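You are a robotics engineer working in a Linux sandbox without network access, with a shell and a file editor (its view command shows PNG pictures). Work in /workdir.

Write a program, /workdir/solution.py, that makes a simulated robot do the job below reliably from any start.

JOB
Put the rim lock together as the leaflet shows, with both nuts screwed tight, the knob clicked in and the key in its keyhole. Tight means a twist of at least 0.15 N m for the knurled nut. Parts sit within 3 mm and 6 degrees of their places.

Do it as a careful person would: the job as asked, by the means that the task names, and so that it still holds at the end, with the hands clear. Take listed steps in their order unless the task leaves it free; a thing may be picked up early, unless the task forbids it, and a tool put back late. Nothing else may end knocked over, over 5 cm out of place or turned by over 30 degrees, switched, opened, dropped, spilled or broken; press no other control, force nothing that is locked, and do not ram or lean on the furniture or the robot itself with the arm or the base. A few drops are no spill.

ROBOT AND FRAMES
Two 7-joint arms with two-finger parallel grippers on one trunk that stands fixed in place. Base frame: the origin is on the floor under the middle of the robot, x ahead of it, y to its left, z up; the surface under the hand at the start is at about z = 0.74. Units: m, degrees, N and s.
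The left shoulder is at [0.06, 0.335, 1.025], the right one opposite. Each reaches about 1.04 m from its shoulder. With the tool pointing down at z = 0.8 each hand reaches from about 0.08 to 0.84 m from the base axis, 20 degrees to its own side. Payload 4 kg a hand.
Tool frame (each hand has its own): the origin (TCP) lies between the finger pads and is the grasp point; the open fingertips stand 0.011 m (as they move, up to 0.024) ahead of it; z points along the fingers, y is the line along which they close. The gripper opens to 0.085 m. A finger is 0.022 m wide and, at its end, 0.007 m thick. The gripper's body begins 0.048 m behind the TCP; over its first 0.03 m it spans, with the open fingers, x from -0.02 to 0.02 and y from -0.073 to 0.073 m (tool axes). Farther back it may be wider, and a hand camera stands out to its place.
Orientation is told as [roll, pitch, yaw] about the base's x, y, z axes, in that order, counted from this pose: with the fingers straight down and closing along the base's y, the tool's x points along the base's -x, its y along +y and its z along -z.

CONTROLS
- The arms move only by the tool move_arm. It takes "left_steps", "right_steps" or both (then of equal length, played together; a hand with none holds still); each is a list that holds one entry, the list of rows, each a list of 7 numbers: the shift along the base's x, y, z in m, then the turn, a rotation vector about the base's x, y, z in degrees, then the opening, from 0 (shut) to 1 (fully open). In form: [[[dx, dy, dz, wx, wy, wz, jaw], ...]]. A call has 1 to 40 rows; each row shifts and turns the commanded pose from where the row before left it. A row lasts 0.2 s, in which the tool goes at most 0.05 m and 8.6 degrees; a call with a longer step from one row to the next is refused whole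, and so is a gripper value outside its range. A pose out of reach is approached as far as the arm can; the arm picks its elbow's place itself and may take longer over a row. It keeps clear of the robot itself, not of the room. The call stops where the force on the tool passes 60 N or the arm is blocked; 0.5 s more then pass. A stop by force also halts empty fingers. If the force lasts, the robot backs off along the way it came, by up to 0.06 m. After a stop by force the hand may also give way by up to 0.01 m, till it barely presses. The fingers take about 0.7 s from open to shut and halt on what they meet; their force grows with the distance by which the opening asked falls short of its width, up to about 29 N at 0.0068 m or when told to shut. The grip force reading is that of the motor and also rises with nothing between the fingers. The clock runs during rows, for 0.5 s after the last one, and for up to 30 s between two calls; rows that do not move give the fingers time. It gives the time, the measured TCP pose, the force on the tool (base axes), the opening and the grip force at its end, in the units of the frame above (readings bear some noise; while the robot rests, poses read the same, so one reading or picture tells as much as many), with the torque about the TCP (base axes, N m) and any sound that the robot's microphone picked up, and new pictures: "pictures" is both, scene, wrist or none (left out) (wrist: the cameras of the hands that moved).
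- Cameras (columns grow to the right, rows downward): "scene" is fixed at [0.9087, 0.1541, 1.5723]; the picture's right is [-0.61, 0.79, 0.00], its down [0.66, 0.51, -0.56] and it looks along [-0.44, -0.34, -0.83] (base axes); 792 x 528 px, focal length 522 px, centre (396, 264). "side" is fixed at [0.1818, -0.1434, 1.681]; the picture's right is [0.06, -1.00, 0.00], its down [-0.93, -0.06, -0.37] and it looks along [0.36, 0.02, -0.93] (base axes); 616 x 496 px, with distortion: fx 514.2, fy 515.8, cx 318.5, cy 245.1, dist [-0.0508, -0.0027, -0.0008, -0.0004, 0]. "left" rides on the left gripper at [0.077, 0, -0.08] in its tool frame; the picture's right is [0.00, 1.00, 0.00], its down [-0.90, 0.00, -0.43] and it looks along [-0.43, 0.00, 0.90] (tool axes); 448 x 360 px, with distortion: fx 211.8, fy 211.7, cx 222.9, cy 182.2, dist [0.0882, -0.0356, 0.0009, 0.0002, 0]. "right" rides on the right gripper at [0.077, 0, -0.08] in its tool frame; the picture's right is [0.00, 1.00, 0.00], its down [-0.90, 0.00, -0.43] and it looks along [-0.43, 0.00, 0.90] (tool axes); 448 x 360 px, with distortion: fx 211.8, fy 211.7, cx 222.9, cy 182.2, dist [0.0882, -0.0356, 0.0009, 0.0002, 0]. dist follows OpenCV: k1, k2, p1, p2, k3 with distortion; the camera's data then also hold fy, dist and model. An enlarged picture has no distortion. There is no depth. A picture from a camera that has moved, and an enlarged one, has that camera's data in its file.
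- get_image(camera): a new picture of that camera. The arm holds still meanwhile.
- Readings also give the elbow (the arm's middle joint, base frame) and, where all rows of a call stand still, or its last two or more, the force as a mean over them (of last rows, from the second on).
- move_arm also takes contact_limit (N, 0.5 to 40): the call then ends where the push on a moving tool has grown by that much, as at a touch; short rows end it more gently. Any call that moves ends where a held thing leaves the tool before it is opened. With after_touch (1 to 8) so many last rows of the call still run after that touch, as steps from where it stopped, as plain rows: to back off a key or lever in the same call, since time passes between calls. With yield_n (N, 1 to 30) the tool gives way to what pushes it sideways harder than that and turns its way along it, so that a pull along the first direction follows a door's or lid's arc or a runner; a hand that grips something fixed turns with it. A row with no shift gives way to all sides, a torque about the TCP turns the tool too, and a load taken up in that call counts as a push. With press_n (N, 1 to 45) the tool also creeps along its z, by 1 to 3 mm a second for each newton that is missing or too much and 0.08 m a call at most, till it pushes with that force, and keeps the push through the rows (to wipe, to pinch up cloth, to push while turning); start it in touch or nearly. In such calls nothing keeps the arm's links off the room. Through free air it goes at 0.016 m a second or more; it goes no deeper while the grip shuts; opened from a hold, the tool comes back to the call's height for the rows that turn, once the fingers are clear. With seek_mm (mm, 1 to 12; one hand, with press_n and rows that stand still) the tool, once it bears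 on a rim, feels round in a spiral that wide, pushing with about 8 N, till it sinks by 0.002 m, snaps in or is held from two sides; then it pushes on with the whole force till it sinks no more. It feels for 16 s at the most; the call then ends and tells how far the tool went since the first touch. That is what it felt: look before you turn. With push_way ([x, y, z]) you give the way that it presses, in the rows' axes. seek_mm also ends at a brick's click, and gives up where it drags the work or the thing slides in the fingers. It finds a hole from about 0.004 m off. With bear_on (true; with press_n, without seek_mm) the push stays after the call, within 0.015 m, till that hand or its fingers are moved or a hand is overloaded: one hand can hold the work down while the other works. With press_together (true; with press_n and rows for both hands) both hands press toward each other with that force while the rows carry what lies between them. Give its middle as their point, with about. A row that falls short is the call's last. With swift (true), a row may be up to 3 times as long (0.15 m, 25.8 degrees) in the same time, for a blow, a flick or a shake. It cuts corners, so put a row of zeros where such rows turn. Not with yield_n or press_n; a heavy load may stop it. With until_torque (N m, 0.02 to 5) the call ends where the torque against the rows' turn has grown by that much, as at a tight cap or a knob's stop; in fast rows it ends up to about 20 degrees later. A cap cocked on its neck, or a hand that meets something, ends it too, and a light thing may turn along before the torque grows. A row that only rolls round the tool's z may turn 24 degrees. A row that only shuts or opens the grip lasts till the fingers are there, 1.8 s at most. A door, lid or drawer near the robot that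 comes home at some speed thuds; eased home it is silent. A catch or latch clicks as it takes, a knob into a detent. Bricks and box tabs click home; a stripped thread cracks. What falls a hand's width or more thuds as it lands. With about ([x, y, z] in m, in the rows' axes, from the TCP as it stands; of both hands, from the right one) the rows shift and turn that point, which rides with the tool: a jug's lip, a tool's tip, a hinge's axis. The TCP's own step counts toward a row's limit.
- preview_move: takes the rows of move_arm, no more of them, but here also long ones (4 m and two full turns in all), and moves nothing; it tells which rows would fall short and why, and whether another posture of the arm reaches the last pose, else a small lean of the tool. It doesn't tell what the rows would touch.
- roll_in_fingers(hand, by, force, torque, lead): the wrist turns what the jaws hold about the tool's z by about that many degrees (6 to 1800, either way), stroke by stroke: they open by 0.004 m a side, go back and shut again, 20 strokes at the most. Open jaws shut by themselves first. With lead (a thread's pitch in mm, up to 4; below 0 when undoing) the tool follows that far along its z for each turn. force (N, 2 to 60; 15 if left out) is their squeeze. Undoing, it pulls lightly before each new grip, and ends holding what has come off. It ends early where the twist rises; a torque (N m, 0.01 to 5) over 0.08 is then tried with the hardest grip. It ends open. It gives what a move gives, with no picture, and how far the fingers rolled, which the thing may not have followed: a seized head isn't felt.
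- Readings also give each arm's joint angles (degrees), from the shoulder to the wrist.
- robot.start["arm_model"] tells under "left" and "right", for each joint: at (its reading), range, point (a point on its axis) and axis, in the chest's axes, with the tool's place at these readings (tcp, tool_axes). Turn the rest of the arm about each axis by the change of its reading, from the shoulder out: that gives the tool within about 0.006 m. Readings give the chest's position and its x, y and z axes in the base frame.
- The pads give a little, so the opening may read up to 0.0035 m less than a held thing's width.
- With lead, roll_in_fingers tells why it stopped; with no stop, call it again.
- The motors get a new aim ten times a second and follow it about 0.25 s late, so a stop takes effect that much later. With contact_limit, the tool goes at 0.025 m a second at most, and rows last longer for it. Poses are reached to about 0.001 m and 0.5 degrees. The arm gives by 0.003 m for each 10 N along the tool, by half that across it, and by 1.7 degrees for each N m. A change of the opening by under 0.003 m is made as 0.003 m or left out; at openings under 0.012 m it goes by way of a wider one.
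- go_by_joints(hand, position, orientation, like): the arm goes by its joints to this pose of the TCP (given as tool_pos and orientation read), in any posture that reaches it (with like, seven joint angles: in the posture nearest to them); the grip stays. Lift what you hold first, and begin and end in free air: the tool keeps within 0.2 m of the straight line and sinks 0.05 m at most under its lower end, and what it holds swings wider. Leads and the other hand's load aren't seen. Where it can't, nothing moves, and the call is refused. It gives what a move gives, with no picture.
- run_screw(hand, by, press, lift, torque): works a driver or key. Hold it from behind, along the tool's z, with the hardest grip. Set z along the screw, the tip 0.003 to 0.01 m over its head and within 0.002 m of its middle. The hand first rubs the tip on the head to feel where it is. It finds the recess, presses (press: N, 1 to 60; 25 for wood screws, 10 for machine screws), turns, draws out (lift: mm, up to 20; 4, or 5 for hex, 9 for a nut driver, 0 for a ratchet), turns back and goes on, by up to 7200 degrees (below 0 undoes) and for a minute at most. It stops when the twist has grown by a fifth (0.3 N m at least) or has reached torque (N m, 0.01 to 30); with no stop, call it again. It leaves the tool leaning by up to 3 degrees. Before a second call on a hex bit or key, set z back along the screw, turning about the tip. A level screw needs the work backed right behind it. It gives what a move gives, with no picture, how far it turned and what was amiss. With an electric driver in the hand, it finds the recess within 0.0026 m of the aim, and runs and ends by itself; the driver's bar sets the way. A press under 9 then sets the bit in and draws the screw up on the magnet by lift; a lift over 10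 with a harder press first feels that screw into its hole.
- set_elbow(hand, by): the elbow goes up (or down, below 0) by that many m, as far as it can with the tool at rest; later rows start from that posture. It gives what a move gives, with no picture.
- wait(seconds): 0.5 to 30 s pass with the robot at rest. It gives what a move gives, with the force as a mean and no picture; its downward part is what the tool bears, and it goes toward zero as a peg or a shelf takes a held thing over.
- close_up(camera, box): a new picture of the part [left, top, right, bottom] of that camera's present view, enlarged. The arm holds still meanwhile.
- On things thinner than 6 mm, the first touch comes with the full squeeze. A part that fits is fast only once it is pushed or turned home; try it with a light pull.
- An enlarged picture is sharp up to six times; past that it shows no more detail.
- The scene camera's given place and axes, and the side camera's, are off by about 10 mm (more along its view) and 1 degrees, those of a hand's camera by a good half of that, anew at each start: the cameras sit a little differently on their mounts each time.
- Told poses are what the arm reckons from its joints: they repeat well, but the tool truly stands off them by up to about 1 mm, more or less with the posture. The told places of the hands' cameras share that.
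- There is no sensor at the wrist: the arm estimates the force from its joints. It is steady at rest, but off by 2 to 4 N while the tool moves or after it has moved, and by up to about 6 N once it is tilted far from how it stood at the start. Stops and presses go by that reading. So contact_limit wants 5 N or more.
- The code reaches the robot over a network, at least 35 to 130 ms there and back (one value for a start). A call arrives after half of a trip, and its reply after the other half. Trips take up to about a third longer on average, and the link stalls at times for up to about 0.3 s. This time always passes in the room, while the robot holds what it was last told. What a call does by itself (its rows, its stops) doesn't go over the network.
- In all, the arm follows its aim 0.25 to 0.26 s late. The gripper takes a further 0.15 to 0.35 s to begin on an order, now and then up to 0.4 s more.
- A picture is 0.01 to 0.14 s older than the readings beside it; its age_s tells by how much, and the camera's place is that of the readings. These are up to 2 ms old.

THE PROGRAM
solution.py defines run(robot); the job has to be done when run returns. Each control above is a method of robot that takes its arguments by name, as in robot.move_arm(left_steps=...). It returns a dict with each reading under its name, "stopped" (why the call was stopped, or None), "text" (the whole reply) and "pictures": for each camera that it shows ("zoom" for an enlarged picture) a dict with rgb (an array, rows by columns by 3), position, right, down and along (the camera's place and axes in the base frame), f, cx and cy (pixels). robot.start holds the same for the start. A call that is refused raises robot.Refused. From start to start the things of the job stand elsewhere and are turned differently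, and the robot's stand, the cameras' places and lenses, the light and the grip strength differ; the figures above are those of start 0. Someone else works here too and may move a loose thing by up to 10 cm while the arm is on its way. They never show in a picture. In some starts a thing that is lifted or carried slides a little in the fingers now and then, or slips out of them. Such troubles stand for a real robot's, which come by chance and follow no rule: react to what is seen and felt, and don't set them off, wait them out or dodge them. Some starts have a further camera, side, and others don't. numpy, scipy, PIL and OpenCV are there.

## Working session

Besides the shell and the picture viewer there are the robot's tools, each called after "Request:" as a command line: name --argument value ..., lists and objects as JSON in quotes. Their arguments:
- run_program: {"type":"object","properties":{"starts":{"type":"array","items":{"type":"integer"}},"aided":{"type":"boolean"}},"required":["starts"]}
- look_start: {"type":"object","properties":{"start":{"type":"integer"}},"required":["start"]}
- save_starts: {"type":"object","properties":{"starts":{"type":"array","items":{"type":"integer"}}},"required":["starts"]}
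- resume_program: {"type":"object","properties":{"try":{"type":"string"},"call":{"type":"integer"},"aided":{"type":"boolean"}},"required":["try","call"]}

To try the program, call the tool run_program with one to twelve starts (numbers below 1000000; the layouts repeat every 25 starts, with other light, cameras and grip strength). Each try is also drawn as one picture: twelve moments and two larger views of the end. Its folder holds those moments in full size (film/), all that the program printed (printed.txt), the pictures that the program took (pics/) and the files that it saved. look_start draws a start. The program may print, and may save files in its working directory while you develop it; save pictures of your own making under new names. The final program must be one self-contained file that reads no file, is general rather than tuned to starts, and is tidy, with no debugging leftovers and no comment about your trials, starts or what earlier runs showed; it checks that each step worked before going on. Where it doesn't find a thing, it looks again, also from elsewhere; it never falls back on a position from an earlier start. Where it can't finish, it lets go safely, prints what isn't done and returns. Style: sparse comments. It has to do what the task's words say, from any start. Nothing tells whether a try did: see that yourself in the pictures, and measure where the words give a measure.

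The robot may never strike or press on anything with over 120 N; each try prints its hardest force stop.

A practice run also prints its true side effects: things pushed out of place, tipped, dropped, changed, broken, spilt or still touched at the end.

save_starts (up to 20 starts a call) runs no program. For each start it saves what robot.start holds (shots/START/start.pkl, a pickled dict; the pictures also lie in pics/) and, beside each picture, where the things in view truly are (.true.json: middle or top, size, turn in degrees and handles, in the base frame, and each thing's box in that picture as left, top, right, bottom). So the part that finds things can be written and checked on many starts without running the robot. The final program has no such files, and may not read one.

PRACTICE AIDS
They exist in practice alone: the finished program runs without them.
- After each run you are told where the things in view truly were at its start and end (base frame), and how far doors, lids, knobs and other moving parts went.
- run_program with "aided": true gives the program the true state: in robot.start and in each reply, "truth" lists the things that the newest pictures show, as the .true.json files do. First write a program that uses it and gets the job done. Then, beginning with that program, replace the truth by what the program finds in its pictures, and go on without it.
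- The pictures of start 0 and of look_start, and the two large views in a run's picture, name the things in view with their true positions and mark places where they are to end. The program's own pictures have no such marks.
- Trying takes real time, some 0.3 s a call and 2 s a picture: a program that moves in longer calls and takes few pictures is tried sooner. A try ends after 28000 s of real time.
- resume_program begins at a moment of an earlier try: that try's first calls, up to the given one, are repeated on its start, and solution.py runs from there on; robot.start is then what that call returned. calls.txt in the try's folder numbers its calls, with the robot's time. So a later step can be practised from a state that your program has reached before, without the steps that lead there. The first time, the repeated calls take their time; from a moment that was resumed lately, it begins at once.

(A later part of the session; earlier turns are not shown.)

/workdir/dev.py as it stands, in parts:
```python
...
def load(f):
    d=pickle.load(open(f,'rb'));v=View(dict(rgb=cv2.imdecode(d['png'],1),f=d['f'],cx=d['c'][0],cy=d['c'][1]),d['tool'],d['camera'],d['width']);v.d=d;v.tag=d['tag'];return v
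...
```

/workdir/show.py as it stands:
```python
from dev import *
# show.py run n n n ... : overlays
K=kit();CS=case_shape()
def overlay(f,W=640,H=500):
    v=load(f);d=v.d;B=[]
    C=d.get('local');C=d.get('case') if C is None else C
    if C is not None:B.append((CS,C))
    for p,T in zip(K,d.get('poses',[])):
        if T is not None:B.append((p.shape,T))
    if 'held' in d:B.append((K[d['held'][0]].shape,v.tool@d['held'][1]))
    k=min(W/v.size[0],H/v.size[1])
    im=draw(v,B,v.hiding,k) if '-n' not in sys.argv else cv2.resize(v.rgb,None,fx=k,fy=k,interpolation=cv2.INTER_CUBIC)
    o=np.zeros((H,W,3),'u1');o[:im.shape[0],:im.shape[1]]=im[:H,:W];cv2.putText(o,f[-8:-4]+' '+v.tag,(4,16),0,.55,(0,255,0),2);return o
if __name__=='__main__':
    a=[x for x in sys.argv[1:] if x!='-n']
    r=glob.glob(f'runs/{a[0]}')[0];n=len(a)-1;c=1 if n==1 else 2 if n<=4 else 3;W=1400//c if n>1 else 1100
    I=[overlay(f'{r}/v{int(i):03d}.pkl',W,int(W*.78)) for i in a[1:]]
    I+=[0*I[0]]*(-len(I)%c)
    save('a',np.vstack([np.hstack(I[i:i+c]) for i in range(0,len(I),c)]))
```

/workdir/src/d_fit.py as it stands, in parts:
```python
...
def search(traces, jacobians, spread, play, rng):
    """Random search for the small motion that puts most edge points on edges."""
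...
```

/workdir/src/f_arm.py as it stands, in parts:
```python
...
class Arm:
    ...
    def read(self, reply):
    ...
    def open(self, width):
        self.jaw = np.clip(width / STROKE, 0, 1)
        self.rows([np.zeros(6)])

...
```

View /workdir/runs/018_start4/film.png

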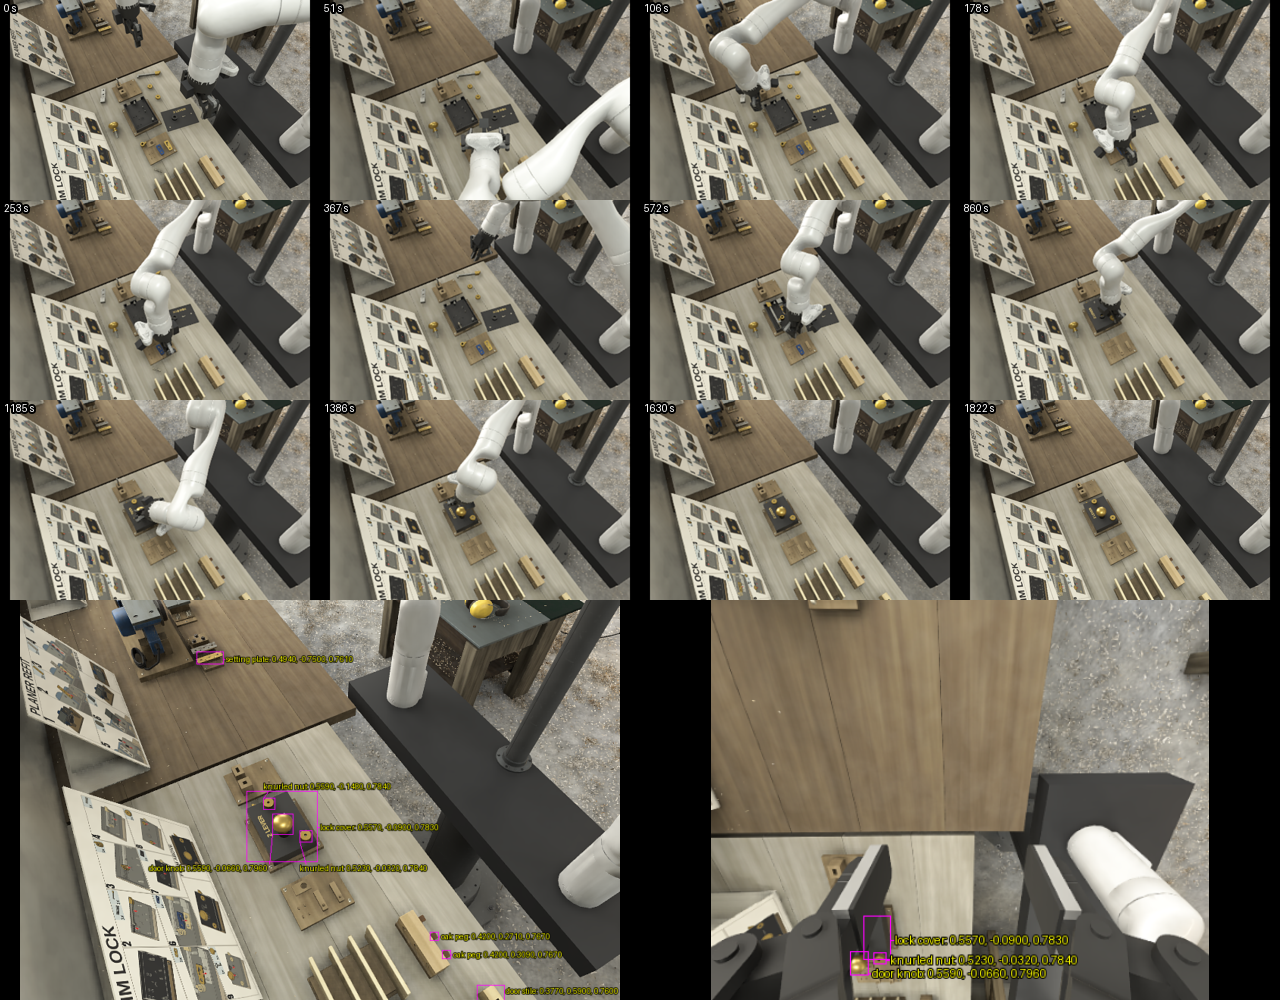

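```bash
cd /workdir; export OMP_NUM_THREADS=1 OPENBLAS_NUM_THREADS=1; ./py show.py 018_start4 91 92 93 94 95 96 97 98 99
```

```text
(no output)
```

View /workdir/tmp/a.png

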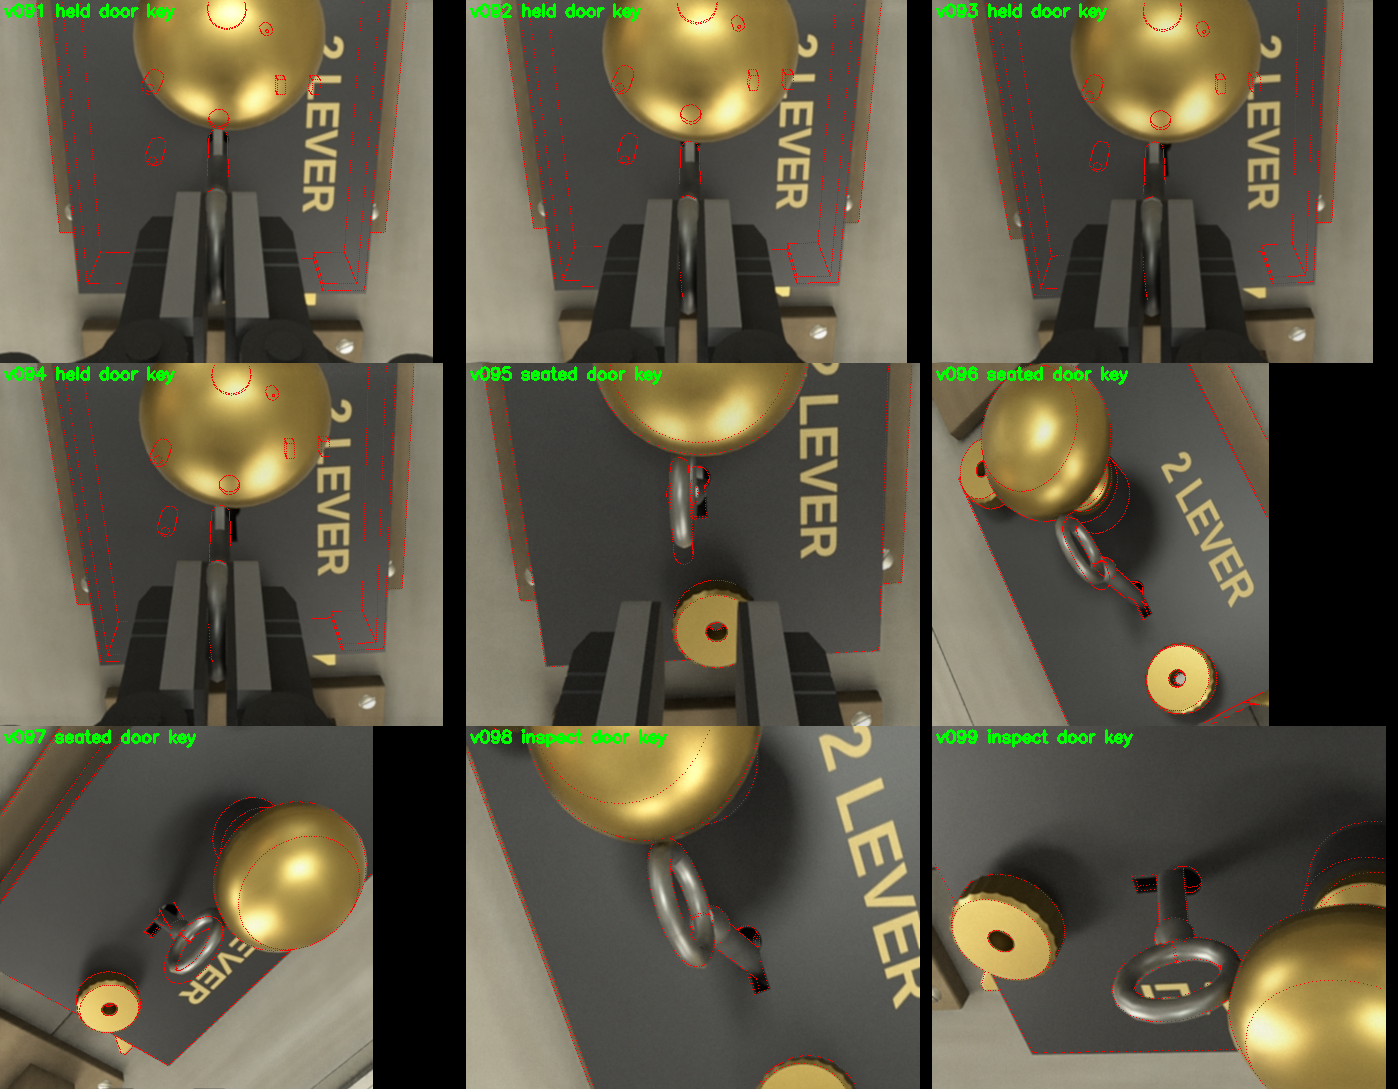

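```bash
cd /workdir; ls runs | tr '\n' ' '; cat > tmp/sl.py <<'EOF'
import re,glob,numpy as np
for f in sorted(glob.glob('runs/01[2-9]*/printed.txt')):
    L=open(f).read().split('\n');name=None;sl=[]
    for i,l in enumerate(L):
        m=re.search(r'(PLAN|ASIDE) (.*?) (left|right)',l)
        if m:name=m.group(2);tl=re.search(r'tilts \d+ \d+',l);tl=tl and tl.group(0)
        if ' slid ' in l:sl.append(l.split('slid')[1].strip())
        m=re.search(r' held ([\d.]+) \[(.*?)\] \[(.*?)\]',l)
        if m:
            d=np.array(m.group(2).split(),float);r=np.array(m.group(3).split(),float)
            if np.linalg.norm(d)>1.5 or np.linalg.norm(r)>3:print(f[5:16],name,tl,m.group(1),d,r,sl)
            sl=[]
        if 'left the tool' in l:print(f[5:16],name,tl,'DROP',l[5:60])
EOF
./py tmp/sl.py
```

```text
002_start0 003_start0 004_start0 005_start0 006_start0 007_start0 008_start5 009_start5 010_start8 011_start0 011_start1 011_start10 011_start11 011_start2 011_start3 011_start4 011_start5 011_start6 011_start7 011_start9 012_start0 012_start6 013_start0 014_start0 014_start3 014_start6 014_start8 015_start0 016_start0 017_start0 018_start1 018_start10 018_start11 018_start3 018_start4 018_start5 018_start6 018_start9 012_start0/ latch spring tilts 9 10 DROP    swing stopped: stopped (right hand): the held thing 
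014_start0/ follower tilts 9 9 DROP    swing stopped: stopped (right hand): the held thing 
014_start0/ follower None DROP    stopped: stopped in row 1 (left hand): the held thin
014_start0/ brass lever tilts 0 0 DROP    stopped: stopped in row 1 (right hand): the held thi
014_start8/ follower tilts 9 9 DROP    swing stopped: stopped (right hand): the held thing 
018_start1/ door knob tilts 9 9 0.62 [-3.77  0.07 -2.69] [-13.62 -11.93  -2.91] ['0.45 0.49 21.45', '0.49 0.62 15.14']
018_start1/ latch bolt tilts 9 9 0.72 [2.02 0.   0.65] [ 0.79  9.01 -0.17] ['0.67 0.72 7.44']
018_start1/ latch bolt tilts 9 9 0.79 [ 0.26 -0.2  -0.54] [-0.59 12.22  0.34] ['0.21 0.79 14.24']
018_start1/ latch bolt tilts 9 9 0.75 [0.14 0.17 2.56] [-0.12 -0.68 -0.33] ['0.61 0.75 5.88']
018_start1/ dead bolt tilts 10 9 DROP    stopped: stopped in row 3 (right hand): the held thi
018_start1/ dead bolt tilts 1 0 0.7 [-0.1   0.02  0.64] [-0.48  3.08 -0.13] ['0.65 0.7 2.72']
018_start1/ brass lever tilts 0 0 0.77 [ 0.59 -0.18  0.57] [ 0.01 -3.48  0.23] ['0.73 0.77 1.63']
018_start1/ door knob tilts 37 36 0.74 [-0.07 -0.06 -0.18] [1.98 0.23 2.8 ] ['0.7 0.74 2.15']
018_start1/ door key tilts 13 9 0.61 [-1.59  0.25  0.61] [ 0.75  1.06 -0.08] ['0.53 0.61 2.4']
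018_start1/ door key tilts 13 9 0.61 [-2.57 -0.07  3.11] [ 0.11 -0.85 -0.84] ['0.59 0.6 1.41', '0.59 0.61 3.89']
018_start10 latch bolt tilts 18 18 0.77 [ 0.41  0.07 -1.48] [0.89 0.84 0.72] ['0.76 0.77 2.69']
018_start10 brass lever tilts 2 0 DROP    stopped: stopped in row 4 (left hand): the held thin
018_start10 door knob tilts 8 9 0.62 [ 1.8   0.23 -3.02] [ 1.17  1.55 -1.62] ['0.57 0.62 4.16']
018_start10 door key tilts 13 9 0.76 [-1.29  0.01  1.96] [ 0.09  0.26 -0.51] ['0.74 0.76 2.46']
018_start11 latch spring tilts 9 9 DROP    swing stopped: stopped (right hand): the held thing 
018_start11 latch spring tilts 17 18 0.57 [-5.66 -0.11  2.34] [ 1.71  5.63 -0.06] ['0.47 0.54 3.47', '0.54 0.57 3.91']
018_start11 latch spring tilts 17 18 0.42 [-4.65 -0.37  5.22] [-0.09 -0.85  0.47] ['0.38 0.38 2.63', '0.38 0.42 7.15']
018_start11 follower tilts 9 9 DROP    swing stopped: stopped (right hand): the held thing 
018_start3/ latch bolt tilts 1 0 DROP    swing stopped: stopped (left hand): the held thing l
018_start3/ dead bolt tilts 9 9 DROP    swing stopped: stopped (left hand): the held thing l
018_start3/ door knob tilts 38 36 0.84 [ 0.21 -0.12  0.3 ] [-2.45  0.07 -4.04] ['0.75 0.84 2.57']
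018_start3/ door key tilts 14 9 0.71 [-2.21  0.1   1.95] [ 0.37  0.42 -3.05] ['0.67 0.71 2.85']
018_start3/ door key tilts 14 9 0.71 [-2.07  0.    2.24] [-0.25  0.44  1.1 ] ['0.7 0.71 2.89']
018_start4/ latch spring tilts 29 27 0.63 [-1.65  0.23  2.03] [0.26 0.47 0.16] ['0.57 0.63 2.7']
018_start4/ latch spring tilts 29 27 0.46 [-4.63 -0.3   3.85] [-1.64 22.59  1.52] ['0.32 0.32 4.45', '0.32 0.46 10.36']
018_start4/ latch spring tilts 29 27 0.57 [ 7.14  0.72 -3.19] [-1.08 10.57  0.51] ['0.48 0.52 7.77', '0.52 0.57 5.7']
018_start4/ latch spring tilts 0 2 0.5 [-1.    0.23  1.38] [ 0.36 -0.36 -0.62] ['0.47 0.5 1.56', '0.47 0.5 1.82']
018_start4/ latch bolt tilts 9 9 0.81 [-0.1   0.22 -1.61] [-2.02 -0.78  0.14] ['0.77 0.81 2.81']
018_start4/ door key tilts 4 9 0.75 [-2.06  0.13  5.62] [ 0.38  4.34 -0.77] ['0.6 0.61 2.04', '0.6 0.75 7.72']
018_start4/ door key tilts 4 9 0.65 [-1.93  0.15  1.59] [ 0.7  -1.93 -2.64] ['0.61 0.65 3.83']
018_start5/ latch bolt tilts 0 0 0.87 [-0.28  0.68 -2.92] [-0.85 -3.14 -0.05] ['0.81 0.87 4.52']
018_start5/ latch bolt tilts 0 0 0.87 [ 0.01 -0.03  1.79] [-0.69 -0.63  0.19] ['0.86 0.87 3.23']
018_start5/ follower tilts 45 45 DROP    stopped: stopped in row 3 (left hand): the held thin
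018_start5/ follower tilts 46 45 DROP    swing stopped: stopped (right hand): the held thing 
018_start6/ latch bolt tilts 9 9 0.66 [ 0.01  0.51 -3.28] [-0.96 -0.95  0.39] ['0.63 0.66 5.99']
018_start6/ blued lever tilts 0 0 0.68 [-1.17  0.79  1.01] [-0.32 -2.64 -0.39] ['0.66 0.68 2.63']
018_start6/ door knob tilts 10 10 0.64 [ 1.27  0.98 -0.57] [-1.76  2.24 -3.1 ] ['0.53 0.64 5.81']
018_start9/ follower tilts 18 18 0.69 [ 2.46  0.24 -1.92] [-1.21  2.97 -0.16] ['0.66 0.69 3.61']
```

```bash
cd /workdir; ls shots/1 shots/1/pics; python3 -c "
import json
d=json.load(open('shots/1/pics/000_scene.true.json'))
print(type(d)); 
for x in (d if isinstance(d,list) else d.get('things',d)): print(x)
" | cut -c1-330 | head -30; head -30 runs/018_start3/calls.txt | cut -c1-200
```

```text
shots/1:
pics
start.pkl

shots/1/pics:
000_left.json
000_left.png
000_left.true.json
000_right.json
000_right.png
000_right.true.json
000_scene.json
000_scene.png
000_scene.true.json
000_side.json
000_side.png
000_side.true.json
<class 'dict'>
{'name': 'latch bolt', 'centre': [0.534, -0.148, 0.747], 'size': [0.126, 0.022, 0.014], 'yaw': 55.0, 'tilt': 0, 'foot_top_z': [0.74, 0.754], 'box': [381, 380, 438, 482]}
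{'name': 'latch spring', 'centre': [0.789, 0.268, 0.745], 'size': [0.033, 0.01, 0.01], 'yaw': -91.0, 'tilt': 0, 'foot_top_z': [0.74, 0.75], 'box': [520, 193, 531, 209]}
{'name': 'follower', 'centre': [0.53, 0.164, 0.75], 'size': [0.017, 0.027, 0.02], 'yaw': 10.0, 'tilt': 0, 'foot_top_z': [0.74, 0.76], 'box': [364, 247, 378, 265]}
{'name': 'dead bolt', 'centre': [0.468, 0.259, 0.747], 'size': [0.086, 0.022, 0.014], 'yaw': 84.0, 'tilt': 0, 'foot_top_z': [0.74, 0.754], 'box': [313, 205, 329, 245]}
{'name': 'brass lever', 'centre': [0.62, 0.2, 0.759], 'size': [0.045, 0.019, 0.004], 'yaw': -90.0, 'tilt': 0, 'foot_top_z': [0.757, 0.761], 'box': [420, 219, 437, 239]}
{'name': 'blued lever', 'centre': [0.658, 0.2, 0.759], 'size': [0.045, 0.019, 0.004], 'yaw': -90.0, 'tilt': 0, 'foot_top_z': [0.757, 0.761], 'box': [444, 216, 463, 236]}
{'name': 'lock cover', 'centre': [0.509, 0.029, 0.747], 'size': [0.15, 0.104, 0.014], 'yaw': -115.0, 'tilt': 0, 'foot_top_z': [0.74, 0.754], 'box': [307, 281, 422, 374]}
{'name': 'door key', 'centre': [0.683, -0.184, 0.784], 'size': [0.025, 0.006, 0.071], 'yaw': -90.0, 'tilt': 4, 'foot_top_z': [0.747, 0.82], 'box': [561, 382, 576, 426]}
{'name': 'knurled nut', 'centre': [0.773, 0.062, 0.746], 'size': [0.025, 0.025, 0.013], 'yaw': 105.0, 'tilt': 0, 'foot_top_z': [0.74, 0.753], 'box': [552, 272, 572, 288]}
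{'name': 'knurled nut', 'centre': [0.799, -0.018, 0.746], 'size': [0.025, 0.025, 0.013], 'yaw': -24.0, 'tilt': 0, 'foot_top_z': [0.74, 0.753], 'box': [593, 308, 615, 325]}
{'name': 'door knob', 'centre': [0.642, -0.089, 0.755], 'size': [0.044, 0.044, 0.072], 'yaw': 129.0, 'tilt': 72, 'foot_top_z': [0.717, 0.793], 'box': [467, 342, 532, 385]}
{'name': 'oak peg', 'centre': [0.52, 0.333, 0.767], 'size': [0.012, 0.012, 0.044], 'yaw': -90.0, 'tilt': 90, 'foot_top_z': [0.76, 0.774], 'box': [334, 180, 344, 190]}
{'name': 'oak peg', 'centre': [0.52, 0.371, 0.767], 'size': [0.012, 0.012, 0.044], 'yaw': -90.0, 'tilt': 90, 'foot_top_z': [0.76, 0.774], 'box': [332, 169, 342, 179]}
{'name': 'oak peg', 'centre': [0.52, 0.409, 0.767], 'size': [0.012, 0.012, 0.044], 'yaw': -90.0, 'tilt': 90, 'foot_top_z': [0.76, 0.774], 'box': [330, 158, 340, 167]}
{'name': 'door board', 'centre': [0.612, 0.37, 0.781], 'size': [0.132, 0.008, 0.066], 'yaw': -90.0, 'tilt': 0, 'foot_top_z': [0.748, 0.814], 'box': [406, 162, 412, 172]}
{'name': 'door board', 'centre': [0.652, 0.37, 0.781], 'size': [0.132, 0.008, 0.066], 'yaw': -90.0, 'tilt': 0, 'foot_top_z': [0.748, 0.814], 'box': [431, 149, 438, 196]}
1 10.7 s go_by_joints
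2 21.2 s go_by_joints
3 25.3 s go_by_joints
4 26.4 s wait
5 26.5 s close_up
6 26.6 s close_up
7 26.7 s close_up
8 26.8 s close_up
9 32.1 s go_by_joints
10 35.2 s go_by_joints
11 36.3 s wait
12 36.4 s close_up
13 36.5 s close_up
14 43.7 s go_by_joints
15 44.8 s wait
16 44.9 s close_up
17 44.9 s close_up
18 45.0 s close_up
19 45.1 s close_up
20 46.9 s move_arm
21 51.7 s go_by_joints
22 52.9 s move_arm
23 54.0 s wait
24 54.1 s close_up
25 54.2 s close_up
26 58.0 s go_by_joints
27 58.8 s move_arm
28 59.9 s wait
29 60.0 s close_up
30 60.1 s close_up
```

```bash
cd /workdir; sed -n '409,430p' runs/018_start5/calls.txt; sed -n '236,250p' runs/018_start11/calls.txt; export OMP_NUM_THREADS=1; cat tmp/mc.py; ./py show.py 018_start5 41 48 45 46
```

```text
409 528.2 s go_by_joints
410 529.2 s wait
411 529.3 s close_up
412 531.6 s go_by_joints
413 532.6 s wait
414 532.7 s close_up
415 542.5 s go_by_joints
416 543.2 s move_arm
417 543.9 s move_arm
418 545.0 s wait
419 545.0 s close_up
420 545.8 s move_arm
421 548.6 s move_arm
422 549.9 s move_arm
423 551.3 s move_arm
424 552.8 s move_arm
425 554.4 s move_arm
426 556.7 s go_by_joints
427 558.5 s go_by_joints
428 559.2 s move_arm
429 560.3 s wait
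430 560.3 s close_up
236 335.5 s wait
237 335.5 s close_up
238 341.4 s go_by_joints
239 342.6 s move_arm
240 343.7 s wait
241 343.7 s close_up
242 344.6 s move_arm
243 347.3 s move_arm
244 348.5 s move_arm
245 349.9 s move_arm
246 351.5 s move_arm
247 352.4 s move_arm
248 357.5 s go_by_joints
249 358.9 s go_by_joints
250 360.0 s wait
from dev import *
import time
LOGS=[]
def LOG(*a):LOGS.append(' '.join(map(str,a)))
import dev;dev.LOG=LOG
def scatter(seed):
    r=np.random.default_rng(seed);b=layout(seed%12);C0=b.case
    x,y=[(0.557,-.14),(0.557,-.09),(.557,.01),(.557,.06),(.607,-.14),(.607,.01),(.657,.01),(.657,-.09),(.707,-.14),(.657,.06),(.607,-.04)][r.integers(11)]
    D=pose([x,y,BENCH],turn(UP,-90))@inv(C0)
    b.case=D@C0;b.fixtures=[(m,D@T) for m,T in b.fixtures];b.blinds=[(m,D@T) for m,T in b.blinds]
    for p in b.parts:
        keep='lever' in p.name or 'key' in p.name
        p.holder=p.T=D@p.T if keep else None
    for p in sorted(b.parts,key=lambda p:-p.shape.radius):
        if p.T is not None:continue
        b.map()
        while 1:
            u,v=r.uniform(-265,265),r.uniform(-235,145)
            if p is b.cover and v>-100:continue
            p.T=pose(R=turn(UP,r.uniform(0,360)));P=pose(b.spot(u,v),turn(UP,r.uniform(0,360)))@p.lying(p.rests[0]);p.T=P
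            if np.hypot(*p.centre[:2])>.85:continue
            h=b.terrain.height(p.points,2)
            if b.terrain.gap(p.points,2)>-2e-4:break
            if np.ptp(h)<1e-3 and h.max()<BENCH+.016:p.T=pose(UP*(h.max()-BENCH))@P;break
    return b
def trial(b,show=True,only=None):
    out=[];b.locate=lambda p:0
    def transfer(p,plan,final):
        out.append('%s%s:%s %.1f w%.0f+%.0f t%d/%d s%d'%('' if final else '~',p.name,plan.arm.side[0],plan.cost,plan.width,plan.opening-plan.width,180-lean(p.T@plan.approach),180-lean(plan.target@plan.grip),angle(inv(plan.grip)@plan.approach)) if plan.cost>7 or not final else '')
        p.T=plan.target
        if not final and max(p.rests@p.T[2,:3])<.97 and not p.rolls and p is not b.key:p.T=pose(p.centre*[1,1,0]+UP*BENCH)@p.lying(UP)
    b.transfer=transfer
    for p in b.parts:
        for k in range(6):
            try:plan=b.plan_or_prepare(p)
            except Trouble as e:out.append('FAIL %s %s base %s'%(e,apply(inv(b.case),p.centre)*1e3,p.centre));plan=0;break
            if plan:transfer(p,plan,True);break
        if plan is None:out.append('FAIL loop '+p.name)
        p.T=b.case@p.goal;p.placed=True
    return [o for o in out if o]
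if __name__=='__main__':
  for seed in range(int(sys.argv[1]),int(sys.argv[2])):
    import gc;gc.collect();t=time.time();b=scatter(seed);print(seed,' | '.join(trial(b)),'%.0fs'%(time.time()-t),flush=True)
```

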